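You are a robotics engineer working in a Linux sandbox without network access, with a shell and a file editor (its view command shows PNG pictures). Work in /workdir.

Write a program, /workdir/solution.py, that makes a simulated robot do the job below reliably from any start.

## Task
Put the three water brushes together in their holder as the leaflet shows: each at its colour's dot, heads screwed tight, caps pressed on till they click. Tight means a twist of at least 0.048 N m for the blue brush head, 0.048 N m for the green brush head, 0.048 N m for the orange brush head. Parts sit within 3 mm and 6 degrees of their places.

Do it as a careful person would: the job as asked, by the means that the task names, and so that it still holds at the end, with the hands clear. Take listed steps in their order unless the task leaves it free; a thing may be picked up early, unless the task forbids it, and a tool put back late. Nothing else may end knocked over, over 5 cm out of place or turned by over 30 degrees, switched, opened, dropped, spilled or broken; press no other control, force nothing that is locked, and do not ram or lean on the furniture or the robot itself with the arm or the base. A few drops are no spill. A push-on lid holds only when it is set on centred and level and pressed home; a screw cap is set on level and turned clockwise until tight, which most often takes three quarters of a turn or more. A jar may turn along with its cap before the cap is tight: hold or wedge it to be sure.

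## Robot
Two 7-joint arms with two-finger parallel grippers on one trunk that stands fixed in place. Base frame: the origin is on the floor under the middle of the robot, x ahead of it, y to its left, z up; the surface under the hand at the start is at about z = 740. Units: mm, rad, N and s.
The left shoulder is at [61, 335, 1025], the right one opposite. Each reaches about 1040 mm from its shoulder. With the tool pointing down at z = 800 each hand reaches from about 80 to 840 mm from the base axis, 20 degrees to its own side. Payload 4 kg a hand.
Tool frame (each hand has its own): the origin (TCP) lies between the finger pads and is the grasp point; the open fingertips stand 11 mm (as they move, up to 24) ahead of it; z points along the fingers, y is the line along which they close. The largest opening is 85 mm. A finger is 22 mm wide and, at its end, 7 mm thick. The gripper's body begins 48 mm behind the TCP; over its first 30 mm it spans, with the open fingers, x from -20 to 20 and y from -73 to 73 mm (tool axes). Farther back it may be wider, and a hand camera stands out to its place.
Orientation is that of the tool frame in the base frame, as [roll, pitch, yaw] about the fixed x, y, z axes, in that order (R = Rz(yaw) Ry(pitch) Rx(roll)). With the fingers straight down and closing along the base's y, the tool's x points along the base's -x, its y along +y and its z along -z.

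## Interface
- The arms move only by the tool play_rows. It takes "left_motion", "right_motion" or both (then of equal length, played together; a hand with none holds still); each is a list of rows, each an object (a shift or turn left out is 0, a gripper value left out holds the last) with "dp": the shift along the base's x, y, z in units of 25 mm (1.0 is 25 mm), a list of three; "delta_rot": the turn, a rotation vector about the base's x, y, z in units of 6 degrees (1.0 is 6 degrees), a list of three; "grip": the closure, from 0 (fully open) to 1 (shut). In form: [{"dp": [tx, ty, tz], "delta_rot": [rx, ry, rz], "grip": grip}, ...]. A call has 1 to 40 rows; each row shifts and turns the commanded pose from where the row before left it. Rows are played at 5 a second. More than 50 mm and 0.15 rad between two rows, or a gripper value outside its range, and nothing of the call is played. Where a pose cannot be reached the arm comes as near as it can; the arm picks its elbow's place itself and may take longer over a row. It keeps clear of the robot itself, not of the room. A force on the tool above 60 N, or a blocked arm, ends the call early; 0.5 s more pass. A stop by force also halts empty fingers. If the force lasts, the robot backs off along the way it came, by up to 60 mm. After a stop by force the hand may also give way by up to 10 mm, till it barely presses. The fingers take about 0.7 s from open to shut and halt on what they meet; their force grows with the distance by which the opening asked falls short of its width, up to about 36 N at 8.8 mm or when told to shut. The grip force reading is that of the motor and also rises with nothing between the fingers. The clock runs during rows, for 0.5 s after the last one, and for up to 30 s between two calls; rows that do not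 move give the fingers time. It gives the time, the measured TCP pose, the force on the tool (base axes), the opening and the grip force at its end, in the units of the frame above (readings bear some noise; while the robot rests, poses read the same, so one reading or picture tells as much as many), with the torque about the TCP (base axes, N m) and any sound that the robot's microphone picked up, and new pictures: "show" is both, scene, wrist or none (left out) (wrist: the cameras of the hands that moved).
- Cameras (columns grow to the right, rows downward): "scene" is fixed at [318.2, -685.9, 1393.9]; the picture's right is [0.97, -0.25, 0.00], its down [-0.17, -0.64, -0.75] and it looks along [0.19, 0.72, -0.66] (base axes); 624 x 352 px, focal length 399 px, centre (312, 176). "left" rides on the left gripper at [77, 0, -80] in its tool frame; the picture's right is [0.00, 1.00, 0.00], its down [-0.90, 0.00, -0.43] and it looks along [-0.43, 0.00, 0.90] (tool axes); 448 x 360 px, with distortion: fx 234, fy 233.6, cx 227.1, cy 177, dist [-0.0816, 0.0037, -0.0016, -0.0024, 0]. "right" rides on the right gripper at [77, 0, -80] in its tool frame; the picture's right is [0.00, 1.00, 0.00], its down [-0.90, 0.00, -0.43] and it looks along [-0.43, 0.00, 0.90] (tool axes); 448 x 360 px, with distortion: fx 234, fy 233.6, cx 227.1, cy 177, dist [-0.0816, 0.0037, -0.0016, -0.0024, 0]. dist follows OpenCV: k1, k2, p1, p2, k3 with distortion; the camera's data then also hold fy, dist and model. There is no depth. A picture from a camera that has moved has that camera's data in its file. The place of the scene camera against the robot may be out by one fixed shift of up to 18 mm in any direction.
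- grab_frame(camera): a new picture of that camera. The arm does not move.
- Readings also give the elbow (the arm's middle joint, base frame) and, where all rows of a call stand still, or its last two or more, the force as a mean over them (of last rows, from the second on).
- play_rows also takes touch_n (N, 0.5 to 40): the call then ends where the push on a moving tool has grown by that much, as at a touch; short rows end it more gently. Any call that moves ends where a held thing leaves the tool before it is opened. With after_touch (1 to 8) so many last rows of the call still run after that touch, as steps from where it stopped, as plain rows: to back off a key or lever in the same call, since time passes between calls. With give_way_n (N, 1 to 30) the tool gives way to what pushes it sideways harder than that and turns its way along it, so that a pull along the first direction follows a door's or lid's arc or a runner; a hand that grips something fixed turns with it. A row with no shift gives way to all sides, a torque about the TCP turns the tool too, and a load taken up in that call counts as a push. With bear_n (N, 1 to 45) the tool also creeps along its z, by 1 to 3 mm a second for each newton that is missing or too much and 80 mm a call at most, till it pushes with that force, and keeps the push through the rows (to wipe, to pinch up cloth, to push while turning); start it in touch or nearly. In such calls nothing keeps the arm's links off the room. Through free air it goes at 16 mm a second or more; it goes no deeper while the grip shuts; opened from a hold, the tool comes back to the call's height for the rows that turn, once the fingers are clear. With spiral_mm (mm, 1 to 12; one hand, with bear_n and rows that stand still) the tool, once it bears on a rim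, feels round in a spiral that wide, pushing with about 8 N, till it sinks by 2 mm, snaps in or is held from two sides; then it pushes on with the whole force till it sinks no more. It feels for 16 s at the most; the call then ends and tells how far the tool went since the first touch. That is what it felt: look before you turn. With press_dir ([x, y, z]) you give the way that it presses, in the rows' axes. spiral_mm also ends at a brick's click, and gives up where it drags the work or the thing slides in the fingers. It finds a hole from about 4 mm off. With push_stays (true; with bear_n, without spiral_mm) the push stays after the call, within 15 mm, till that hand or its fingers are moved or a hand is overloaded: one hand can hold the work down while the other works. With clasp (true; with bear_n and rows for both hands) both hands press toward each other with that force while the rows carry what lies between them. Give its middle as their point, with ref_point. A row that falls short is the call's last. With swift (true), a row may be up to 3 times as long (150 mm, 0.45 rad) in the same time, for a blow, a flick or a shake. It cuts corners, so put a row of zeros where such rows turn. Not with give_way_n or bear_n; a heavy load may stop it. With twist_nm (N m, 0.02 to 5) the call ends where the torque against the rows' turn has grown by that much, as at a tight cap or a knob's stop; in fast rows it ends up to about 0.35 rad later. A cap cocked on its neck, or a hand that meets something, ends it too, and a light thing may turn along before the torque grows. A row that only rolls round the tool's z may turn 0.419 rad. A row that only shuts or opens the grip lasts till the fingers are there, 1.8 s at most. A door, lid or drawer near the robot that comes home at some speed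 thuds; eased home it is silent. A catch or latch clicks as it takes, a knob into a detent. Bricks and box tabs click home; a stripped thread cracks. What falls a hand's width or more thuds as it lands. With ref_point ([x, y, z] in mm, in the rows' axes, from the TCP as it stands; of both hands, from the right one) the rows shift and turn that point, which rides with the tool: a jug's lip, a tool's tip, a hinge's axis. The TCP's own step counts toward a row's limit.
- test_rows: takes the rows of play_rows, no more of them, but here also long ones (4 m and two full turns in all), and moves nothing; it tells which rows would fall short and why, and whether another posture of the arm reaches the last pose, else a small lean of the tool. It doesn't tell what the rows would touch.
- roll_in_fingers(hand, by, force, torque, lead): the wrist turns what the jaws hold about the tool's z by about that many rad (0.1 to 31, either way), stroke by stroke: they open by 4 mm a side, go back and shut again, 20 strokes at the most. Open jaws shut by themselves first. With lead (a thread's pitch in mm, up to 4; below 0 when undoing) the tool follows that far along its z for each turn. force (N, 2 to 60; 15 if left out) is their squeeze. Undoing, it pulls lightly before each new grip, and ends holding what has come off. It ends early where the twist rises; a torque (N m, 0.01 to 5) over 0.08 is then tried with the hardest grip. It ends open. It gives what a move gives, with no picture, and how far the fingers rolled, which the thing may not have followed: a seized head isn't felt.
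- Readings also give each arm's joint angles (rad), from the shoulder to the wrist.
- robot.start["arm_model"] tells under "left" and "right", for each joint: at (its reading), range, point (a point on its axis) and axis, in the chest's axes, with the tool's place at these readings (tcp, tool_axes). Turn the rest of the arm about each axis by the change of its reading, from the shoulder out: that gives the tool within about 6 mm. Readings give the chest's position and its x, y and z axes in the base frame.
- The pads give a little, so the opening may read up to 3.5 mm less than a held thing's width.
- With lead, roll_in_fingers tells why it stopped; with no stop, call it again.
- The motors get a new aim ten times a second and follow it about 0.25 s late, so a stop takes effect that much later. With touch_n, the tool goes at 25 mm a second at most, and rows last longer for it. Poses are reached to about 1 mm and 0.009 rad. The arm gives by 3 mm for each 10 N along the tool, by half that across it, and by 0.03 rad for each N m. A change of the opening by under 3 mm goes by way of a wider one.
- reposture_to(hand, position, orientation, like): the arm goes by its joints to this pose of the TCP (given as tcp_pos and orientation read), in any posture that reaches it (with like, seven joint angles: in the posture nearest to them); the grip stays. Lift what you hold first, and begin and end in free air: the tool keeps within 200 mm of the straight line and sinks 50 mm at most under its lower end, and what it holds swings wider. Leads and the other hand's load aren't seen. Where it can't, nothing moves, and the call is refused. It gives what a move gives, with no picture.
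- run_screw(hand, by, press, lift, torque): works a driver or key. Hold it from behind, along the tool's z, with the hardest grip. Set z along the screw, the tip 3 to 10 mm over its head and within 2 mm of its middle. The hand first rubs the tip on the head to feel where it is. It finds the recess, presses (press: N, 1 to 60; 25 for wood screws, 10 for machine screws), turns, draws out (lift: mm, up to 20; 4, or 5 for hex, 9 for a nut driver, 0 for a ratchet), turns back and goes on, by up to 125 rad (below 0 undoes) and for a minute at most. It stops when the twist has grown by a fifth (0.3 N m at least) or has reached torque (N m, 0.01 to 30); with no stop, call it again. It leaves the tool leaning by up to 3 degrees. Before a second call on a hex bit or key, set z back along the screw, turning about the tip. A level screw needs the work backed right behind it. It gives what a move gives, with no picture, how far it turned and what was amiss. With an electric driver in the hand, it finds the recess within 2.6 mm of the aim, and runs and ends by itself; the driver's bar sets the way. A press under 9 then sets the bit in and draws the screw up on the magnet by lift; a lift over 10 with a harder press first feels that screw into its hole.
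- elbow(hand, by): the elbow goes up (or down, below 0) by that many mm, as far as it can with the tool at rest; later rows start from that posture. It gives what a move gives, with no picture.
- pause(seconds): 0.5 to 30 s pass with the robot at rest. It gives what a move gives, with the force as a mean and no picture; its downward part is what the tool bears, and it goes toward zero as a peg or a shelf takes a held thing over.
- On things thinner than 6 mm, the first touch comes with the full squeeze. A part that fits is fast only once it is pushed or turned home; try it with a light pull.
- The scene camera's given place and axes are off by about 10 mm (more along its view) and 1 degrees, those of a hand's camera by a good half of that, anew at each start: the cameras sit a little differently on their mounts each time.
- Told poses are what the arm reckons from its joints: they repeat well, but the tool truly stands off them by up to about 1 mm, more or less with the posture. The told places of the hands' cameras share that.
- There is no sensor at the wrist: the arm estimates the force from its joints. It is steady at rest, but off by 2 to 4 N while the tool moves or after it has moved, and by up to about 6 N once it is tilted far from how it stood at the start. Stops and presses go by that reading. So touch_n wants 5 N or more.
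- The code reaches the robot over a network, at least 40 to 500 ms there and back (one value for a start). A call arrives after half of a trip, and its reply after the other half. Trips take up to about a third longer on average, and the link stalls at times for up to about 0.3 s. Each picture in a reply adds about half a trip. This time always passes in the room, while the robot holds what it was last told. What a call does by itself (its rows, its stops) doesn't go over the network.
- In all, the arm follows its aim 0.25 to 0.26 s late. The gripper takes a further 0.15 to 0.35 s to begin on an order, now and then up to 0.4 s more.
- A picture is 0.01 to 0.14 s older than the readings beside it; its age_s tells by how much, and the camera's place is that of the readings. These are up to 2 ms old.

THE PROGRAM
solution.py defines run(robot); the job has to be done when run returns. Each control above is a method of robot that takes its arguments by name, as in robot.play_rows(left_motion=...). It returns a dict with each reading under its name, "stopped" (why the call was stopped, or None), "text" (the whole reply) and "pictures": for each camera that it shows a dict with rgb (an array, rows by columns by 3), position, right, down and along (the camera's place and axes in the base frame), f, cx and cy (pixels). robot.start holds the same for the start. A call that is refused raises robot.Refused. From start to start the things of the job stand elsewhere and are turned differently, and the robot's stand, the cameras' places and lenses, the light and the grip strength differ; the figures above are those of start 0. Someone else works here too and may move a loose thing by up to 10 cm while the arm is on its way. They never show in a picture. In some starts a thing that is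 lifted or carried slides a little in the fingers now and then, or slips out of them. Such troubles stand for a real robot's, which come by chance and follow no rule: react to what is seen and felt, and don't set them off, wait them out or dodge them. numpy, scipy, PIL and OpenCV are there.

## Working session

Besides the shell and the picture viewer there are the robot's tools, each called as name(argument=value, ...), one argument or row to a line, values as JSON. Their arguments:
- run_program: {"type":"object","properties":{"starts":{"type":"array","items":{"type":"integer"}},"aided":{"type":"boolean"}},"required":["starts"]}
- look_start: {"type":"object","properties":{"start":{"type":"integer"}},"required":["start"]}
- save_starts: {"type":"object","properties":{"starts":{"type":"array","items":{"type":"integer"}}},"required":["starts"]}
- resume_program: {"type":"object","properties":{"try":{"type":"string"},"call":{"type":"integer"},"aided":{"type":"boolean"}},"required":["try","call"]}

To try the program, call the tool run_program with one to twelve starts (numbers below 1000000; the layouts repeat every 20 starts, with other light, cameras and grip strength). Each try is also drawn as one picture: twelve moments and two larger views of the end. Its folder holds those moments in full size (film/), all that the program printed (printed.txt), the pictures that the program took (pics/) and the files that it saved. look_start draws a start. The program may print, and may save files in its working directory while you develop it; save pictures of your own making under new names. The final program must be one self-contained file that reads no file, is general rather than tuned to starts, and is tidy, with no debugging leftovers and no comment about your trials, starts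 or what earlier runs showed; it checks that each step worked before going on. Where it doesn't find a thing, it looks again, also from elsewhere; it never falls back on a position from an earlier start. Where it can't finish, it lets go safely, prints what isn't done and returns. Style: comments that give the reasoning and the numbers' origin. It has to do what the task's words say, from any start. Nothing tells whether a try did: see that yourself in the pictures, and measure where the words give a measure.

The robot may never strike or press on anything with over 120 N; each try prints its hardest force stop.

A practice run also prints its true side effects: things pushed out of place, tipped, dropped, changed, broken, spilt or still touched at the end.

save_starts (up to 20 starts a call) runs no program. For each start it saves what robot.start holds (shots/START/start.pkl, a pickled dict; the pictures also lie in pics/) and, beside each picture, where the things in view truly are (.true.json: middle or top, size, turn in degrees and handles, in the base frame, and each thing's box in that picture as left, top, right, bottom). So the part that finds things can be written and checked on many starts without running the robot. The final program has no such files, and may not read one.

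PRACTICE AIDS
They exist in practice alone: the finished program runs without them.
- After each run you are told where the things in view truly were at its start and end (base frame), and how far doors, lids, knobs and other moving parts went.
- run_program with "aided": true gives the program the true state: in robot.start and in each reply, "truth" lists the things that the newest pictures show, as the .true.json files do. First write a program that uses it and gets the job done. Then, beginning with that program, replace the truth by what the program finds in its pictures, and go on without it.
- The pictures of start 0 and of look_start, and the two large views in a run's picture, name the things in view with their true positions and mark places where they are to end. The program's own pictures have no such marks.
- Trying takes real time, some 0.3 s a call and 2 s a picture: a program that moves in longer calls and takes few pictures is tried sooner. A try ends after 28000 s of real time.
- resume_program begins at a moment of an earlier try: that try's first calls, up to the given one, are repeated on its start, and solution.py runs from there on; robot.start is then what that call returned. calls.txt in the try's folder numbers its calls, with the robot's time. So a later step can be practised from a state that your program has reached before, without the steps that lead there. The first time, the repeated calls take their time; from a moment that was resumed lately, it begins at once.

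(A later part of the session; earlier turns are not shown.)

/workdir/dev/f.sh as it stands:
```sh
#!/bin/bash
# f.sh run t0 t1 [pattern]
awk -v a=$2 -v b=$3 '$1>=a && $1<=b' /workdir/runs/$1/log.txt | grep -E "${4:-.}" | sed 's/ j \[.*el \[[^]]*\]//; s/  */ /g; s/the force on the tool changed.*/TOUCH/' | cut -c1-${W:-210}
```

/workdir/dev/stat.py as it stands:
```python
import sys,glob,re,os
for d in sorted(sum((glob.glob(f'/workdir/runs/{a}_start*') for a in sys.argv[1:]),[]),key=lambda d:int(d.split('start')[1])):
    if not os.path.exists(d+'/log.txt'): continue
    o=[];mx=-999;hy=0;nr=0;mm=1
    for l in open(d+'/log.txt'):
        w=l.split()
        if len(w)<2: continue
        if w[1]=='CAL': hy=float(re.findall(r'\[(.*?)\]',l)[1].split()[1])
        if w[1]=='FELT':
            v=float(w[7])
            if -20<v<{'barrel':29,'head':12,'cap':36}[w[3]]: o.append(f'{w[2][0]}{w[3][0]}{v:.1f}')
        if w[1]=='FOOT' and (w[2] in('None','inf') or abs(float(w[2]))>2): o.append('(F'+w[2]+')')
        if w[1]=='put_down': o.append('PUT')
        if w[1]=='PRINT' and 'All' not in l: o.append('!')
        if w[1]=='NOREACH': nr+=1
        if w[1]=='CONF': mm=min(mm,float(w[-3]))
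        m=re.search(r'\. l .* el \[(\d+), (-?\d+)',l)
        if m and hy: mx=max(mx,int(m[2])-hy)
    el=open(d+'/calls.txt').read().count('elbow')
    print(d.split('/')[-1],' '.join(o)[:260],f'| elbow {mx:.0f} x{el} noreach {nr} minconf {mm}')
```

run_program(
  starts=[28,37,21,22,23,25,26,29,31,32],
  aided=true,
)

```text
start 28: the program ran to its end; ended at 961 s after 625 calls; force stops 6, the hardest at 64 N; side effects: none; picture: runs/012_start28/film.png
truly, at the start (base frame, mm): blue brush barrel middle [465.0, 160.0, 764.0], turned -90.0 degrees; green brush barrel middle [465.0, 230.0, 764.0], turned -90.0 degrees; orange brush barrel middle [465.0, 90.0, 764.0], turned -90.0 degrees; blue brush head middle [354.0, -375.0, 784.0], turned -142.0 degrees; blue brush cap middle [483.0, -344.0, 779.0], turned 21.0 degrees; green brush head middle [427.0, -144.0, 784.0], turned -154.0 degrees; green brush cap middle [560.0, -380.0, 779.0], turned -105.0 degrees; orange brush head middle [379.0, -273.0, 784.0], turned -9.0 degrees; orange brush cap middle [487.0, -229.0, 779.0], turned -179.0 degrees; brush holder middle [485.0, -80.0, 775.0], turned -90.0 degrees; drawing board middle [460.0, -80.0, 757.0], turned -90.0 degrees; blue painting shirt middle [750.0, -441.0, 778.0], its own corners (two of the hem, then the upper outer ends) [[728.0, -471.0, 745.0], [738.0, -413.0, 745.0], [718.0, -346.0, 745.0], [794.0, -491.0, 745.0]], the middle of its top edge [755.0, -406.0, 804.0], 18% lying open; washing basket middle [745.0, -430.0, 770.0], turned -90.0 degrees; water brush leaflet middle [755.0, -80.0, 873.0], turned -90.0 degrees
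truly, at the end (base frame, mm): blue brush barrel middle [486.0, -20.0, 815.0], turned -91.0 degrees; green brush barrel middle [485.0, -80.0, 815.0], turned -91.0 degrees; orange brush barrel middle [347.0, 66.0, 766.0], turned 60.0 degrees; blue brush head middle [486.0, -20.0, 882.0], turned -136.0 degrees; blue brush cap middle [486.0, -20.0, 895.0], turned 7.0 degrees; green brush head middle [485.0, -80.0, 882.0], turned -60.0 degrees; green brush cap middle [485.0, -80.0, 895.0], turned -104.0 degrees; orange brush head middle [384.0, 129.0, 766.0], turned -30.0 degrees; orange brush cap middle [487.0, -229.0, 779.0], turned -179.0 degrees; brush holder middle [485.0, -80.0, 775.0], turned -90.0 degrees; drawing board middle [460.0, -80.0, 757.0], turned -90.0 degrees; water brush leaflet middle [755.0, -80.0, 873.0], turned -90.0 degrees
220 Trying again: the orange head has slid in the fingers.
223 Trying again: the right arm was stopped on its way.
226 Trying again: the right arm was stopped on its way.
230 Trying again: the right arm was stopped on its way.
234 Trying again: the right arm did not get where it was sent.
236 Trying again: the right arm was stopped on its way.
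238 Trying again: the right arm was stopped on its way.
241 Trying again: the right arm was stopped on its way.
254 Trying again: the orange head is not where it was.
683 Trying again: the orange head is not where it was.
770 Trying again: the orange head is not where it was.
850 Trying again: the orange head is not where it was.
896 Trying again: the left elbow comes too near the wall.
899 Trying again: the left elbow comes too near the wall.
923 Trying again: the left elbow comes too near the wall.
944 Trying again: the orange head is not where it was.
961 Not done: orange barrel, orange head, orange cap.

start 37: the program ran to its end; ended at 2771 s after 1867 calls; force stops 0; side effects: none; picture: runs/012_start37/film.png
truly, at the start (base frame, mm): blue brush barrel middle [514.0, 360.0, 764.0], turned -90.0 degrees; green brush barrel middle [514.0, 430.0, 764.0], turned -90.0 degrees; orange brush barrel middle [514.0, 290.0, 764.0], turned -90.0 degrees; blue brush head middle [467.0, -221.0, 784.0], turned -132.0 degrees; blue brush cap middle [603.0, -98.0, 779.0], turned 54.0 degrees; green brush head middle [368.0, -79.0, 784.0], turned -87.0 degrees; green brush cap middle [540.0, -191.0, 779.0], turned 46.0 degrees; orange brush head middle [498.0, -153.0, 784.0], turned 38.0 degrees; orange brush cap middle [521.0, 9.0, 779.0], turned -17.0 degrees; brush holder middle [535.0, 120.0, 775.0], turned -90.0 degrees; drawing board middle [510.0, 120.0, 757.0], turned -90.0 degrees
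truly, at the end (base frame, mm): blue brush barrel middle [534.0, 181.0, 815.0], turned -90.0 degrees; green brush barrel middle [534.0, 120.0, 815.0], turned -90.0 degrees; orange brush barrel middle [426.0, 55.0, 764.0], turned 180.0 degrees; blue brush head middle [534.0, 181.0, 882.0], turned 166.0 degrees; blue brush cap middle [534.0, 181.0, 895.0], turned 50.0 degrees; green brush head middle [534.0, 120.0, 882.0], turned 10.0 degrees; green brush cap middle [534.0, 120.0, 895.0], turned 77.0 degrees; orange brush head middle [498.0, -153.0, 784.0], turned 38.0 degrees; orange brush cap middle [521.0, 9.0, 779.0], turned -17.0 degrees; brush holder middle [534.0, 120.0, 775.0], turned -90.0 degrees; drawing board middle [510.0, 120.0, 757.0], turned -90.0 degrees; water brush leaflet middle [819.0, 117.0, 873.0], turned -92.0 degrees
151 Trying again: the orange barrel does not go onto its seat.
261 Trying again: the orange barrel does not go onto its seat.
370 Trying again: the orange barrel does not go onto its seat.
478 Trying again: the orange barrel has slid in the fingers.
583 Trying again: the orange barrel does not go onto its seat.
692 Trying again: the orange barrel does not go onto its seat.
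811 Trying again: the orange barrel does not go onto its seat.
918 Trying again: the orange barrel does not go onto its seat.
1023 Trying again: the orange barrel does not go onto its seat.
1130 Trying again: the orange barrel does not go onto its seat.
1826 Trying again: the orange barrel does not go onto its seat.
1921 Trying again: the orange barrel does not go onto its seat.
2036 Trying again: the orange barrel does not go onto its seat.
2066 Trying again: no way to the seat of the orange barrel was found.
2167 Trying again: the orange barrel does not go onto its seat.
2274 Trying again: the orange barrel does not go onto its seat.
2391 Trying again: the orange barrel does not go onto its seat.
2501 Trying again: the orange barrel does not go onto its seat.
2613 Trying again: the orange barrel does not go onto its seat.
2738 Trying again: the orange barrel does not go onto its seat.
2770 Not done: orange barrel, orange head, orange cap.

start 21: the program ran to its end; ended at 1025 s after 1263 calls; force stops 0; side effects: none; picture: runs/012_start21/film.png
truly, at the start (base frame, mm): blue brush barrel middle [464.0, 160.0, 764.0], turned -90.0 degrees; green brush barrel middle [464.0, 230.0, 764.0], turned -90.0 degrees; orange brush barrel middle [464.0, 90.0, 764.0], turned -90.0 degrees; blue brush head middle [370.0, -367.0, 784.0], turned -143.0 degrees; blue brush cap middle [463.0, -329.0, 779.0], turned 23.0 degrees; green brush head middle [343.0, -194.0, 784.0], turned -151.0 degrees; green brush cap middle [400.0, -398.0, 779.0], turned 79.0 degrees; orange brush head middle [351.0, -298.0, 784.0], turned 131.0 degrees; orange brush cap middle [510.0, -280.0, 779.0], turned 14.0 degrees; brush holder middle [485.0, -80.0, 775.0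], turned -90.0 degrees; water brush leaflet middle [755.0, -80.0, 873.0], turned -90.0 degrees; drawing board middle [460.0, -80.0, 757.0], turned -90.0 degrees; yellow painting shirt middle [739.0, 281.0, 778.0], its own corners (two of the hem, then the upper outer ends) [[762.0, 311.0, 745.0], [752.0, 253.0, 745.0], [772.0, 187.0, 745.0], [696.0, 332.0, 745.0]], the middle of its top edge [735.0, 246.0, 804.0], 17% lying open; washing basket middle [745.0, 270.0, 770.0], turned -90.0 degrees
truly, at the end (base frame, mm): blue brush barrel middle [485.0, -19.0, 815.0], turned -91.0 degrees; green brush barrel middle [486.0, -79.0, 815.0], turned -91.0 degrees; orange brush barrel middle [486.0, -139.0, 815.0], turned -91.0 degrees; blue brush head middle [377.0, -361.0, 784.0], turned -156.0 degrees; blue brush cap middle [463.0, -329.0, 779.0], turned 23.0 degrees; green brush head middle [486.0, -79.0, 882.0], turned -147.0 degrees; green brush cap middle [486.0, -79.0, 895.0], turned 74.0 degrees; orange brush head middle [486.0, -139.0, 882.0], turned -166.0 degrees; orange brush cap middle [486.0, -139.0, 895.0], turned 24.0 degrees; brush holder middle [485.0, -79.0, 775.0], turned -90.0 degrees; drawing board middle [460.0, -80.0, 757.0], turned -90.0 degrees; water brush leaflet middle [755.0, -80.0, 873.0], turned -90.0 degrees
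1025 Not done: blue head, blue cap.

start 22: the program ran to its end; ended at 701 s after 319 calls; force stops 0; side effects: none; picture: runs/012_start22/film.png
truly, at the start (base frame, mm): blue brush barrel middle [514.0, 210.0, 764.0], turned -90.0 degrees; green brush barrel middle [514.0, 280.0, 764.0], turned -90.0 degrees; orange brush barrel middle [514.0, 140.0, 764.0], turned -90.0 degrees; blue brush head middle [514.0, -287.0, 784.0], turned 135.0 degrees; blue brush cap middle [646.0, -262.0, 779.0], turned -65.0 degrees; green brush head middle [465.0, -147.0, 784.0], turned 124.0 degrees; green brush cap middle [571.0, -401.0, 779.0], turned 60.0 degrees; orange brush head middle [428.0, -267.0, 784.0], turned 157.0 degrees; orange brush cap middle [603.0, -224.0, 779.0], turned -152.0 degrees; brush holder middle [535.0, -30.0, 775.0], turned -90.0 degrees; blue painting shirt middle [801.0, -391.0, 778.0], its own corners (two of the hem, then the upper outer ends) [[778.0, -420.0, 745.0], [788.0, -362.0, 745.0], [769.0, -296.0, 745.0], [844.0, -441.0, 745.0]], the middle of its top edge [805.0, -356.0, 804.0], 18% lying open; drawing board middle [510.0, -30.0, 757.0], turned -90.0 degrees; washing basket middle [795.0, -380.0, 770.0], turned -90.0 degrees
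truly, at the end (base frame, mm): blue brush barrel middle [535.0, 31.0, 815.0], turned -91.0 degrees; green brush barrel middle [534.0, -29.0, 815.0], turned -90.0 degrees; orange brush barrel middle [535.0, -89.0, 815.0], turned -90.0 degrees; blue brush head middle [535.0, 31.0, 882.0], turned 137.0 degrees; blue brush cap middle [535.0, 31.0, 895.0], turned -58.0 degrees; green brush head middle [534.0, -29.0, 882.0], turned 140.0 degrees; green brush cap middle [534.0, -29.0, 895.0], turned 65.0 degrees; orange brush head middle [535.0, -89.0, 882.0], turned 152.0 degrees; orange brush cap middle [535.0, -89.0, 895.0], turned -152.0 degrees; brush holder middle [535.0, -29.0, 775.0], turned -90.0 degrees; drawing board middle [510.0, -30.0, 757.0], turned -90.0 degrees; water brush leaflet middle [802.0, -31.0, 873.0], turned -92.0 degrees
701 All three brushes are put together.

start 23: the program ran to its end; ended at 800 s after 333 calls; force stops 0; side effects: none; picture: runs/012_start23/film.png
truly, at the start (base frame, mm): blue brush barrel middle [464.0, 260.0, 764.0], turned -90.0 degrees; green brush barrel middle [464.0, 330.0, 764.0], turned -90.0 degrees; orange brush barrel middle [464.0, 190.0, 764.0], turned -90.0 degrees; blue brush head middle [384.0, -352.0, 784.0], turned 115.0 degrees; blue brush cap middle [553.0, -206.0, 779.0], turned -77.0 degrees; green brush head middle [366.0, -161.0, 784.0], turned -17.0 degrees; green brush cap middle [537.0, -335.0, 779.0], turned -121.0 degrees; orange brush head middle [443.0, -272.0, 784.0], turned 95.0 degrees; orange brush cap middle [566.0, -125.0, 779.0], turned -136.0 degrees; brush holder middle [485.0, 20.0, 775.0], turned -90.0 degrees; drawing board middle [460.0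, 20.0, 757.0], turned -90.0 degrees; water brush leaflet middle [771.0, 24.0, 873.0], turned -90.0 degrees; blue painting shirt middle [751.0, -341.0, 778.0], its own corners (two of the hem, then the upper outer ends) [[728.0, -371.0, 745.0], [738.0, -312.0, 745.0], [719.0, -246.0, 745.0], [794.0, -391.0, 745.0]], the middle of its top edge [755.0, -306.0, 804.0], 18% lying open; washing basket middle [745.0, -330.0, 770.0], turned -90.0 degrees
truly, at the end (base frame, mm): blue brush barrel middle [485.0, 81.0, 815.0], turned -90.0 degrees; green brush barrel middle [485.0, 21.0, 815.0], turned -91.0 degrees; orange brush barrel middle [485.0, -39.0, 815.0], turned -90.0 degrees; blue brush head middle [485.0, 81.0, 882.0], turned 111.0 degrees; blue brush cap middle [485.0, 81.0, 895.0], turned -82.0 degrees; green brush head middle [485.0, 21.0, 882.0], turned -11.0 degrees; green brush cap middle [485.0, 21.0, 895.0], turned -114.0 degrees; orange brush head middle [485.0, -39.0, 882.0], turned 99.0 degrees; orange brush cap middle [485.0, -39.0, 895.0], turned -133.0 degrees; brush holder middle [485.0, 21.0, 775.0], turned -90.0 degrees; drawing board middle [460.0, 20.0, 757.0], turned -90.0 degrees; water brush leaflet middle [771.0, 24.0, 873.0], turned -90.0 degrees
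799 All three brushes are put together.

start 25: the program ran to its end; ended at 709 s after 349 calls; force stops 0; side effects: none; picture: runs/012_start25/film.png
truly, at the start (base frame, mm): blue brush barrel middle [414.0, 210.0, 764.0], turned -90.0 degrees; green brush barrel middle [414.0, 280.0, 764.0], turned -90.0 degrees; orange brush barrel middle [414.0, 140.0, 764.0], turned -90.0 degrees; blue brush head middle [362.0, -386.0, 784.0], turned 97.0 degrees; blue brush cap middle [490.0, -299.0, 779.0], turned 127.0 degrees; green brush head middle [381.0, -165.0, 784.0], turned 152.0 degrees; green brush cap middle [398.0, -418.0, 761.0], turned 48.0 degrees; orange brush head middle [326.0, -288.0, 784.0], turned -102.0 degrees; orange brush cap middle [511.0, -210.0, 779.0], turned 104.0 degrees; blue painting shirt middle [701.0, -391.0, 778.0], its own corners (two of the hem, then the upper outer ends) [[678.0, -421.0, 745.0], [688.0, -362.0, 745.0], [669.0, -296.0, 745.0], [744.0, -441.0, 745.0]], the middle of its top edge [705.0, -356.0, 804.0], 18% lying open; water brush leaflet middle [728.0, -31.0, 873.0], turned -92.0 degrees; brush holder middle [435.0, -30.0, 775.0], turned -90.0 degrees; washing basket middle [695.0, -380.0, 770.0], turned -90.0 degrees; drawing board middle [410.0, -30.0, 757.0], turned -90.0 degrees; yellow painting shirt middle [689.0, 331.0, 778.0], its own corners (two of the hem, then the upper outer ends) [[712.0, 361.0, 745.0], [702.0, 303.0, 745.0], [721.0, 237.0, 745.0], [646.0, 382.0, 745.0]], the middle of its top edge [685.0, 296.0, 804.0], 17% lying open; washing basket middle [695.0, 320.0, 770.0], turned -90.0 degrees
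truly, at the end (base frame, mm): blue brush barrel middle [435.0, 30.0, 815.0], turned -90.0 degrees; green brush barrel middle [435.0, -30.0, 815.0], turned -90.0 degrees; orange brush barrel middle [435.0, -90.0, 815.0], turned -91.0 degrees; blue brush head middle [435.0, 30.0, 882.0], turned -159.0 degrees; blue brush cap middle [435.0, 30.0, 895.0], turned 126.0 degrees; green brush head middle [435.0, -30.0, 882.0], turned 154.0 degrees; green brush cap middle [435.0, -30.0, 895.0], turned 42.0 degrees; orange brush head middle [435.0, -90.0, 882.0], turned -43.0 degrees; orange brush cap middle [435.0, -90.0, 895.0], turned 109.0 degrees; brush holder middle [435.0, -30.0, 775.0], turned -90.0 degrees; drawing board middle [410.0, -30.0, 757.0], turned -90.0 degrees; water brush leaflet middle [728.0, -31.0, 873.0], turned -92.0 degrees; yellow painting shirt middle [689.0, 331.0, 778.0], its own corners (two of the hem, then the upper outer ends) [[712.0, 361.0, 745.0], [702.0, 303.0, 745.0], [721.0, 237.0, 745.0], [646.0, 382.0, 745.0]], the middle of its top edge [685.0, 296.0, 804.0], 17% lying open; washing basket middle [695.0, 320.0, 770.0], turned -90.0 degrees
709 All three brushes are put together.

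start 26: the program ran to its end; ended at 718 s after 309 calls; force stops 0; side effects: none; picture: runs/012_start26/film.png
truly, at the start (base frame, mm): blue brush barrel middle [465.0, 210.0, 764.0], turned -90.0 degrees; green brush barrel middle [465.0, 280.0, 764.0], turned -90.0 degrees; orange brush barrel middle [465.0, 140.0, 764.0], turned -90.0 degrees; blue brush head middle [371.0, -326.0, 784.0], turned 177.0 degrees; blue brush cap middle [515.0, -270.0, 779.0], turned -90.0 degrees; green brush head middle [367.0, -178.0, 784.0], turned -90.0 degrees; green brush cap middle [489.0, -437.0, 761.0], turned 141.0 degrees; orange brush head middle [470.0, -276.0, 784.0], turned 41.0 degrees; orange brush cap middle [559.0, -199.0, 779.0], turned -45.0 degrees; brush holder middle [485.0, -30.0, 775.0], turned -90.0 degrees; blue painting shirt middle [750.0, -391.0, 778.0], its own corners (two of the hem, then the upper outer ends) [[728.0, -421.0, 745.0], [738.0, -363.0, 745.0], [718.0, -296.0, 745.0], [794.0, -441.0, 745.0]], the middle of its top edge [755.0, -356.0, 804.0], 18% lying open; washing basket middle [745.0, -380.0, 770.0], turned -90.0 degrees; drawing board middle [460.0, -30.0, 757.0], turned -90.0 degrees; water brush leaflet middle [748.0, -28.0, 873.0], turned -90.0 degrees
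truly, at the end (base frame, mm): blue brush barrel middle [485.0, 30.0, 815.0], turned -91.0 degrees; green brush barrel middle [485.0, -30.0, 815.0], turned -90.0 degrees; orange brush barrel middle [485.0, -90.0, 815.0], turned -88.0 degrees; blue brush head middle [485.0, 30.0, 882.0], turned 169.0 degrees; blue brush cap middle [485.0, 30.0, 895.0], turned -87.0 degrees; green brush head middle [485.0, -30.0, 882.0], turned 6.0 degrees; green brush cap middle [485.0, -30.0, 895.0], turned 140.0 degrees; orange brush head middle [485.0, -90.0, 882.0], turned 43.0 degrees; orange brush cap middle [485.0, -90.0, 895.0], turned -40.0 degrees; brush holder middle [485.0, -30.0, 775.0], turned -90.0 degrees; drawing board middle [460.0, -30.0, 757.0], turned -90.0 degrees; water brush leaflet middle [748.0, -28.0, 873.0], turned -90.0 degrees
718 All three brushes are put together.

start 29: the program ran to its end; ended at 712 s after 314 calls; force stops 0; side effects: none; picture: runs/012_start29/film.png
truly, at the start (base frame, mm): blue brush barrel middle [464.0, 310.0, 764.0], turned -90.0 degrees; green brush barrel middle [464.0, 380.0, 764.0], turned -90.0 degrees; orange brush barrel middle [464.0, 240.0, 764.0], turned -90.0 degrees; blue brush head middle [329.0, -216.0, 784.0], turned 7.0 degrees; blue brush cap middle [515.0, -170.0, 779.0], turned -90.0 degrees; green brush head middle [361.0, -6.0, 784.0], turned 109.0 degrees; green brush cap middle [434.0, -263.0, 779.0], turned -66.0 degrees; orange brush head middle [318.0, -120.0, 784.0], turned 105.0 degrees; orange brush cap middle [452.0, -102.0, 779.0], turned 162.0 degrees; brush holder middle [485.0, 70.0, 775.0], turned -90.0 degrees; drawing board middle [460.0, 70.0, 757.0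], turned -90.0 degrees; water brush leaflet middle [755.0, 70.0, 873.0], turned -90.0 degrees; blue painting shirt middle [751.0, -291.0, 778.0], its own corners (two of the hem, then the upper outer ends) [[728.0, -321.0, 745.0], [738.0, -262.0, 745.0], [718.0, -196.0, 745.0], [794.0, -341.0, 745.0]], the middle of its top edge [755.0, -256.0, 804.0], 18% lying open; washing basket middle [745.0, -280.0, 770.0], turned -90.0 degrees; yellow painting shirt middle [739.0, 431.0, 778.0], its own corners (two of the hem, then the upper outer ends) [[762.0, 461.0, 745.0], [752.0, 403.0, 745.0], [771.0, 337.0, 745.0], [696.0, 482.0, 745.0]], the middle of its top edge [735.0, 396.0, 804.0], 17% lying open; washing basket middle [745.0, 420.0, 770.0], turned -90.0 degrees
truly, at the end (base frame, mm): blue brush barrel middle [486.0, 131.0, 815.0], turned -91.0 degrees; green brush barrel middle [486.0, 71.0, 815.0], turned -89.0 degrees; orange brush barrel middle [485.0, 10.0, 815.0], turned -91.0 degrees; blue brush head middle [486.0, 131.0, 882.0], turned 10.0 degrees; blue brush cap middle [486.0, 131.0, 895.0], turned -89.0 degrees; green brush head middle [486.0, 71.0, 882.0], turned 109.0 degrees; green brush cap middle [486.0, 71.0, 895.0], turned -66.0 degrees; orange brush head middle [485.0, 10.0, 882.0], turned -172.0 degrees; orange brush cap middle [485.0, 10.0, 895.0], turned 172.0 degrees; brush holder middle [485.0, 71.0, 775.0], turned -90.0 degrees; drawing board middle [460.0, 70.0, 757.0], turned -90.0 degrees; water brush leaflet middle [755.0, 70.0, 873.0], turned -90.0 degrees
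712 All three brushes are put together.

start 31: the program ran to its end; ended at 746 s after 481 calls; force stops 0; side effects: none; picture: runs/012_start31/film.png
truly, at the start (base frame, mm): blue brush barrel middle [414.0, 360.0, 764.0], turned -90.0 degrees; green brush barrel middle [414.0, 430.0, 764.0], turned -90.0 degrees; orange brush barrel middle [414.0, 290.0, 764.0], turned -90.0 degrees; blue brush head middle [408.0, -221.0, 784.0], turned 153.0 degrees; blue brush cap middle [517.0, -143.0, 779.0], turned 78.0 degrees; green brush head middle [406.0, -44.0, 784.0], turned -26.0 degrees; green brush cap middle [474.0, -247.0, 779.0], turned 46.0 degrees; orange brush head middle [307.0, -107.0, 784.0], turned 3.0 degrees; orange brush cap middle [534.0, -87.0, 779.0], turned 28.0 degrees; brush holder middle [435.0, 120.0, 775.0], turned -90.0 degrees; drawing board middle [410.0, 120.0, 757.0], turned -90.0 degrees; blue painting shirt middle [701.0, -241.0, 778.0], its own corners (two of the hem, then the upper outer ends) [[678.0, -271.0, 745.0], [688.0, -212.0, 745.0], [668.0, -146.0, 745.0], [744.0, -291.0, 745.0]], the middle of its top edge [705.0, -206.0, 804.0], 18% lying open; washing basket middle [695.0, -230.0, 770.0], turned -90.0 degrees; water brush leaflet middle [705.0, 120.0, 873.0], turned -90.0 degrees; yellow painting shirt middle [689.0, 481.0, 778.0], its own corners (two of the hem, then the upper outer ends) [[712.0, 511.0, 745.0], [702.0, 453.0, 745.0], [721.0, 387.0, 745.0], [646.0, 532.0, 745.0]], the middle of its top edge [685.0, 446.0, 804.0], 17% lying open; washing basket middle [695.0, 470.0, 770.0], turned -90.0 degrees
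truly, at the end (base frame, mm): blue brush barrel middle [436.0, 180.0, 815.0], turned 90.0 degrees; green brush barrel middle [435.0, 120.0, 815.0], turned 89.0 degrees; orange brush barrel middle [435.0, 60.0, 815.0], turned -91.0 degrees; blue brush head middle [436.0, 180.0, 882.0], turned -145.0 degrees; blue brush cap middle [436.0, 180.0, 895.0], turned 76.0 degrees; green brush head middle [435.0, 120.0, 882.0], turned 45.0 degrees; green brush cap middle [435.0, 120.0, 895.0], turned 41.0 degrees; orange brush head middle [435.0, 60.0, 882.0], turned -6.0 degrees; orange brush cap middle [435.0, 60.0, 895.0], turned 23.0 degrees; brush holder middle [435.0, 120.0, 775.0], turned -90.0 degrees; drawing board middle [410.0, 120.0, 757.0], turned -90.0 degrees; water brush leaflet middle [705.0, 120.0, 873.0], turned -90.0 degrees; yellow painting shirt middle [689.0, 481.0, 778.0], its own corners (two of the hem, then the upper outer ends) [[712.0, 511.0, 745.0], [702.0, 453.0, 745.0], [721.0, 387.0, 745.0], [646.0, 532.0, 745.0]], the middle of its top edge [685.0, 446.0, 804.0], 17% lying open; washing basket middle [695.0, 470.0, 770.0], turned -90.0 degrees
480 Trying again: no grip on the blue head was found.
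746 All three brushes are put together.

start 32: the program ran to its end; ended at 690 s after 338 calls; force stops 0; side effects: none; picture: runs/012_start32/film.png
truly, at the start (base frame, mm): blue brush barrel middle [515.0, 310.0, 764.0], turned -90.0 degrees; green brush barrel middle [515.0, 380.0, 764.0], turned -90.0 degrees; orange brush barrel middle [515.0, 240.0, 764.0], turned -90.0 degrees; blue brush head middle [474.0, -214.0, 784.0], turned -84.0 degrees; blue brush cap middle [598.0, -142.0, 779.0], turned 146.0 degrees; green brush head middle [421.0, -93.0, 784.0], turned 69.0 degrees; green brush cap middle [626.0, -296.0, 779.0], turned 117.0 degrees; orange brush head middle [478.0, -133.0, 784.0], turned -14.0 degrees; orange brush cap middle [579.0, -113.0, 779.0], turned -95.0 degrees; brush holder middle [535.0, 70.0, 775.0], turned -90.0 degrees; drawing board middle [510.0, 70.0, 757.0], turned -90.0 degrees; blue painting shirt middle [800.0, -291.0, 778.0], its own corners (two of the hem, then the upper outer ends) [[778.0, -321.0, 745.0], [788.0, -263.0, 745.0], [768.0, -196.0, 745.0], [844.0, -341.0, 745.0]], the middle of its top edge [805.0, -256.0, 804.0], 18% lying open; water brush leaflet middle [810.0, 68.0, 873.0], turned -91.0 degrees; washing basket middle [795.0, -280.0, 770.0], turned -90.0 degrees; yellow painting shirt middle [790.0, 431.0, 778.0], its own corners (two of the hem, then the upper outer ends) [[812.0, 461.0, 745.0], [802.0, 403.0, 745.0], [822.0, 336.0, 745.0], [746.0, 481.0, 745.0]], the middle of its top edge [785.0, 396.0, 804.0], 17% lying open
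truly, at the end (base frame, mm): blue brush barrel middle [536.0, 131.0, 815.0], turned -91.0 degrees; green brush barrel middle [536.0, 71.0, 815.0], turned -91.0 degrees; orange brush barrel middle [535.0, 10.0, 815.0], turned -89.0 degrees; blue brush head middle [536.0, 131.0, 882.0], turned -76.0 degrees; blue brush cap middle [536.0, 131.0, 895.0], turned 152.0 degrees; green brush head middle [536.0, 71.0, 882.0], turned 71.0 degrees; green brush cap middle [536.0, 71.0, 895.0], turned 121.0 degrees; orange brush head middle [535.0, 10.0, 882.0], turned 2.0 degrees; orange brush cap middle [535.0, 10.0, 895.0], turned -95.0 degrees; brush holder middle [535.0, 71.0, 775.0], turned -90.0 degrees; drawing board middle [510.0, 70.0, 757.0], turned -90.0 degrees; water brush leaflet middle [810.0, 68.0, 873.0], turned -91.0 degrees
690 All three brushes are put together.
```

```bash
cd /workdir; python3 dev/stat.py 012 | cut -c1-230; echo; W=170 dev/f.sh 012_start28 185 227 | grep -v "feel right" | tail -32
```

```text
012_start21 ob1.0 gb0.8 bb1.0 oh6.1 gh5.9 PUT PUT PUT PUT PUT PUT PUT PUT PUT PUT oc1.3 gc1.6 PUT PUT PUT PUT PUT PUT PUT PUT PUT PUT ! | elbow 413 x0 noreach 644 minconf 0.85
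012_start22 ob2.0 gb2.2 (F3.53) bb4.1 oh5.9 gh5.9 bh5.9 oc0.8 gc1.1 bc0.7 | elbow 411 x0 noreach 0 minconf 0.86
012_start23 ob1.5 gb1.4 bb1.1 oh6.1 gh6.2 bh6.2 oc0.6 gc1.0 bc1.0 | elbow 457 x0 noreach 0 minconf 0.85
012_start25 ob1.1 gb0.6 bb0.8 oh5.8 gh5.6 bh6.0 oc1.3 gc1.4 bc1.5 | elbow 432 x0 noreach 0 minconf 0.82
012_start26 ob1.9 gb1.9 bb1.9 oh6.1 gh6.0 bh6.0 oc1.0 gc1.5 bc0.6 | elbow 419 x0 noreach 0 minconf 0.86
012_start28 ob1.6 gb0.6 (F2.24) bb1.3 (F2.17) oh9.4 (F3.05) ! PUT ! PUT ! PUT ! PUT ! PUT ! PUT ! PUT ! PUT ! PUT gh5.4 bh5.6 gc1.1 bc1.3 PUT ! PUT ! PUT ! ! ! PUT ! PUT ! ! | elbow 563 x34 noreach 11 minconf 0.73
012_start29 ob0.9 gb0.8 bb1.0 oh6.2 gh6.1 bh6.0 oc1.1 gc0.8 bc1.3 | elbow 424 x0 noreach 0 minconf 0.85
012_start31 ob0.8 gb0.2 bb28.0 bb28.1 bb2.3 oh5.9 gh6.0 ! bh5.6 oc1.3 gc1.2 bc0.7 | elbow 394 x0 noreach 128 minconf 0.84
012_start32 ob1.9 gb1.8 (F2.01) bb1.6 oh6.0 gh5.7 bh5.6 oc1.2 gc0.7 bc0.9 | elbow 398 x0 noreach 12 minconf 0.86
012_start37 ob10.1 ob26.8 ob27.2 ob10.0 ! PUT ob-0.8 ob9.3 ob26.2 ob26.1 ob9.3 ob26.0 ob26.0 ob26.1 ! PUT ob-1.4 ob8.7 ob25.4 ob25.4 ob8.7 ! PUT ob-1.2 ob11.2 ob28.2 (F3.09) ob11.3 (F2.18) ob11.2 (F2.46) ob11.1 (F3.17) ob11.4 (F4.

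 200.3 . r [ 379.4 -273.3 790.5 239.8 0.2] w 30.5 F [0.4, 0.7, 0.5]
 200.3 LOOK 29
 200.3 CONF orange head ([379.8, -272.4, 782.0], 0, 0.0) ([379.0, -273.0, 784.0], -9.0, 0, 758.0) m 0.88 r 0.47
 201.9 . r [ 378.4 -272.9 786.4 240.3 -0.4] w 30.5 F [1.1, -0.2, 1.2]
 203.0 . r [ 379.2 -273.6 786.6 239.8 0.1] w 30.5 F [0.7, 0.3, 0.6]
 204.0 . r [ 379.3 -273.7 786.6 240.3 0.2] w 30.5 F [0.6, -0.1, -0.5]
 205.1 . r [ 379.1 -272.7 786.6 239.9 -0.1] w 30.5 F [0.8, 0.0, 0.0]
 206.1 . r [ 379.1 -272.7 786.6 239.9 -0.1] w 30.5 F [0.5, -0.2, 0.1]
 207.2 . r [ 379. -272.9 785.3 239.9 -0.2] w 30.5 F [0.3, -0.1, 0.2]
 208.6 . r [ 379. -272.9 785.4 239.9 -0.1] w 14.8 F [0.0, -0.1, -0.2]
 208.6 mount right 
 212.1 . r [ 486.1 -139.7 923. 236.8 0. ] w 14.8 F [0.3, -1.0, 0.6]
 212.1 LOOK 30 load orange head ([486.6, -139.0, 919.6], 0, 0.1) true ([486.0, -141.0, 919.0], -10.0, 0, 892.0)
 212.1 FOOT 2.17
 212.1 SEAT orange head [ 486.1 -138.6 854. ] nominal [ 485.9 -138.9 854. ] true ([485.0, -139.0, 815.0], -90.0, 0, 766.0)
 214.4 . r [ 484.5 -138.6 896.9 236.9 -0. ] w 14.8 F [0.8, 0.7, -0.4]
 214.4 FELT orange head foot over seat 13.5 
 215.5 . r [ 485.5 -139.5 897. 236.4 0. ] w 14.8 F [0.9, 0.3, -0.6]
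 217.1 . r [ 485.9 -139.1 892.6 236.4 0. ] w 14.8 F [0.6, 0.3, 1.4] stopped in row 4 (right hand): TOUCH
 218.4 . r [ 486.4 -139.4 892.8 236.7 -0.2] w 14.8 F [0.7, -0.8, 1.0] stopped in row 3 (right hand): TOUCH
 218.4 FELT orange head foot over seat 9.4 
 219.6 . r [ 486.1 -140. 921.6 236.7 -0.6] w 14.8 F [2.4, -0.1, -1.2]
 219.6 LOOK 31 load orange head ([486.6, -139.3, 918.2], 0, 0.5) true ([486.0, -141.0, 917.0], -10.0, 1, 891.0)
 219.6 FOOT 3.05
 219.6 PRINT Trying again: the orange head has slid in the fingers.
 219.6 put_down right [stand,lay] 
 223.1 . r [ 566.1 -131.5 857.5 210.3 2.3] w 14.5 F [0.7, -0.9, -0.7] stops so far: 1, the hardest at 60 N stopped in row 12 (right hand): the force on the tool passed it
 223.1 PRINT Trying again: the right arm was stopped on its way.
 223.1 put_down right [stand,lay] 
 226.5 . r [560.6 -60.2 855.4 150. -0.1] w 14.5 F [-0.5, -1.0, 4.3] stops so far: 2, the hardest at 62 N stopped in row 12 (right hand): the force on the tool passed its 
 226.5 PRINT Trying again: the right arm was stopped on its way.
 226.5 put_down right [stand,lay] 
```

```bash
cd /workdir; ls; ls dev src; wc -l src/*.py; cat src/10_head.py
```

```text
dev
pics
runs
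shots
solution.py
src
start0
dev:
base.py
build.sh
cal.pkl
e1.py
e2.py
e3.py
e4.py
e5.py
e6.py
ed.py
f.sh
hook.py
lib.py
mont.py
pk.py
seg0.py
stat.py
t1.py
t10.py
t2.py
t3.py
t4.py
t5.py
t6.py
t7.py
t8.py
t9.py

src:
10_head.py
20_vision.py
25_scene.py
30_arm.py
40_plan.py
50_job.py
  178 src/10_head.py
  461 src/20_vision.py
  245 src/25_scene.py
  265 src/30_arm.py
  162 src/40_plan.py
  412 src/50_job.py
 1723 total
"""Put three water brushes together in their holder, in the leaflet's order: barrels, heads, caps.

Each hand first finds how its camera truly sits, by looking at the holder from several sides.
Parts are then found by fitting their outlines to the pictures, looked at again just before each
grip and each placing, and set home by touch. Whenever a check fails, the part is put down or
looked for anew and the step is planned afresh from what the cameras show.

Units are mm, degrees (unless named otherwise), N and s, in the robot's base frame.
"""
import collections
import copy
import itertools

import cv2
import numpy as np
from scipy.optimize import least_squares
from scipy.spatial.distance import cdist
from scipy.spatial.transform import Rotation

HANDS = ("left", "right")
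KINDS = ("barrel", "head", "cap")
COLOURS = ("orange", "green", "blue")
UP = np.array([0.0, 0.0, 1.0])

# The set's measures, as pictures of it give them. The holder's frame has its origin in the
# middle of its top, y along the row of holes and the dots on the -x side.
TABLE_Z = 740.0          # from the robot's description; only a first guess
BOARD_THICK = 18.0
HOLDER_HIGH = 34.0
HOLDER_HALF = (28.0, 90.0)
SLOTS = (-60.0, 0.0, 60.0)
HOLE_HALF = (7.1, 8.6)
HOLE_DEEP = 26.0
DOT_X, DOT_R = -18.0, 5.5
BOARD_X, BOARD_Y = (-190.0, 140.0), (-380.0, 380.0)
PEGS = [(x, y) for x in (-70.0, 30.0) for y in (-170.0, -240.0, -310.0)]
BRACKETS = [(x * i, y * j) for x, y in ((33.0, 80.0), (33.0, 95.0), (18.0, 95.0))
            for i in (-1, 1) for j in (-1, 1)]
PEG_HIGH = 16.0          # the brackets that hold the holder's corners are as high
WALL_Y = 605.0           # a wall ends the table on the left

# Each part as convex pieces, each piece as rings of (height over the foot, radius). The last
# piece of a barrel (its neck) and of a head (its bristles) is white, not coloured.
SHAPE = {
    "barrel": [[(0, 6.5), (2, 8), (88, 8), (90, 7)], [(90, 4.4), (99, 4.4)]],
    "head": [[(0, 7.5), (18, 7.5)], [(18, 5.2), (24, 5.2), (36, 2.6)], [(36, 2.6), (42, 2.6), (52, 0.3)]],
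    "cap": [[(0, 7), (41, 7), (42, 6)]],
}
COLOURED = {"barrel": 1, "head": 2, "cap": 1}            # how many of the pieces are coloured
MIDDLE = {"barrel": 45.0, "head": 14.0, "cap": 21.0}     # of the coloured pieces, over the foot
LENGTH = {"barrel": 99.0, "head": 52.0, "cap": 42.0}
WIDTH = {"barrel": 16.0, "head": 15.0, "cap": 14.0}
LYING_AXIS = {"barrel": 6.5, "head": 7.5, "cap": 7.0}    # height of the axis when it lies
# A finished part's foot over the holder's top: each sits on the shoulder of the one below.
SEAT = {"barrel": -HOLE_DEEP, "head": -HOLE_DEEP + 90.0, "cap": -HOLE_DEEP + 90.0 + 18.0}
# How far over its seat a part rests until it is fastened: a head's thread begins 3 mm below the
# neck's rim, a cap stops 1.5 mm short of its snap.
LOOSE = {"barrel": 0.0, "head": 6.0, "cap": 1.5}


class Trouble(Exception):
    """A step did not come out as planned, so the job has to look again."""


def unit(v):
    return v / np.maximum(np.linalg.norm(v, axis=-1, keepdims=True), 1e-9)


def turn(rotvec):
    return Rotation.from_rotvec(rotvec).as_matrix()


def about_y(deg):
    c, s = np.cos(np.radians(deg)), np.sin(np.radians(deg))
    return np.array([[c, 0.0, s], [0.0, 1.0, 0.0], [-s, 0.0, c]])


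def about_z(deg):
    c, s = np.cos(np.radians(deg)), np.sin(np.radians(deg))
    return np.array([[c, -s, 0.0], [s, c, 0.0], [0.0, 0.0, 1.0]])


def heading(v):
    return float(np.degrees(np.arctan2(v[1], v[0])))


def wrap(deg):
    return (deg + 180.0) % 360.0 - 180.0


def angle_between(a, b):
    return float(np.degrees(np.arccos(np.clip(unit(a) @ unit(b), -1.0, 1.0))))


class Pose:
    """A frame: origin p and axes R (as columns). For a part, p is its foot and z its axis."""

    def __init__(self, p, R=None):
        self.p = np.array(p, float)
        self.R = np.eye(3) if R is None else np.array(R, float)

    @property
    def axis(self):
        return self.R[:, 2]

    @property
    def lean(self):
        return angle_between(self.axis, UP)

    def at(self, local):
        return np.asarray(local, float) @ self.R.T + self.p

    def along(self, heights):
        """Points on the z axis."""
        return self.p + np.multiply.outer(np.asarray(heights, float), self.axis)

    def local(self, points):
        return (np.asarray(points, float) - self.p) @ self.R

    def __mul__(self, other):
        return Pose(self.at(other.p), self.R @ other.R)

    def inverse(self):
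        return Pose(-self.R.T @ self.p, self.R.T)

    def shifted(self, by):
        return Pose(self.p + by, self.R)

    def raised(self, by):
        return self.shifted(by * UP)

    def nudged(self, step, pivot=(0.0, 0.0, 0.0)):
        """Shifted by step[:3] and turned by step[3:] (rad) about a pivot, all in its own axes."""
        rot = turn(step[3:])
        return self * Pose(step[:3] + pivot - rot @ pivot, rot)


# ---------------------------------------------------------------------------- the gripper

DOWN = np.diag([-1.0, 1.0, -1.0])
FULL_OPENING = 85.0
FINGERTIP = 24.0         # ahead of the TCP, with the fingers nearly shut
PAD_HALF = 11.0
CAMERA = (77.0, 0.0, -80.0)


def tool_pose(p, yaw, tilt=0.0):
    """The fingers always close level. A tilt above 0 lifts the camera's side of the hand."""
    return Pose(p, about_z(yaw) @ about_y(tilt) @ DOWN)


def yaw_and_tilt(tool):
    yaw = heading(tool.R[:, 1]) - 90.0
    x, _, z = about_z(-yaw) @ tool.axis
    return yaw, float(np.degrees(np.arctan2(-x, -z)))


def gripper_boxes(opening):
    """The hand as boxes (low and high corner) in the tool's frame; the first eight are fingers.

    The tips draw back on an arc as they open, to 11 mm at the full opening.
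    """
    half, tip = opening / 2, FINGERTIP - (opening - 12.0) ** 2 / 410.0
    finger = ((PAD_HALF, 8, tip - 16, tip), (14, 17, -14, tip - 16), (20, 28, -32, -14),
              (20, min(41, 73 - half), -48, -32))
    boxes = [np.sort([(-x, side * half, back), (x, side * (half + thick), front)], axis=0)
             for x, thick, back, front in finger for side in (-1, 1)]
    return np.array(boxes + [((-20, -73, -78), (20, 73, -48)),          # knuckles and palm
                             ((-45, -30, -350), (45, 30, -78)),         # round body and wrist,
                             ((-30, -45, -350), (30, 45, -78)),         # as two boxes
                             ((40, -17, -130), (103, 17, -70)),         # camera on its stalk
                             ((30, -47, -178), (80, 47, -140)),         # housing above it
                             ((-60, -18, -130), (-40, 18, -80))], float)  # plug opposite


def box_corners(boxes):
    pick = np.array(list(itertools.product((0, 1), repeat=3)))
    return boxes[:, pick, np.arange(3)]
```

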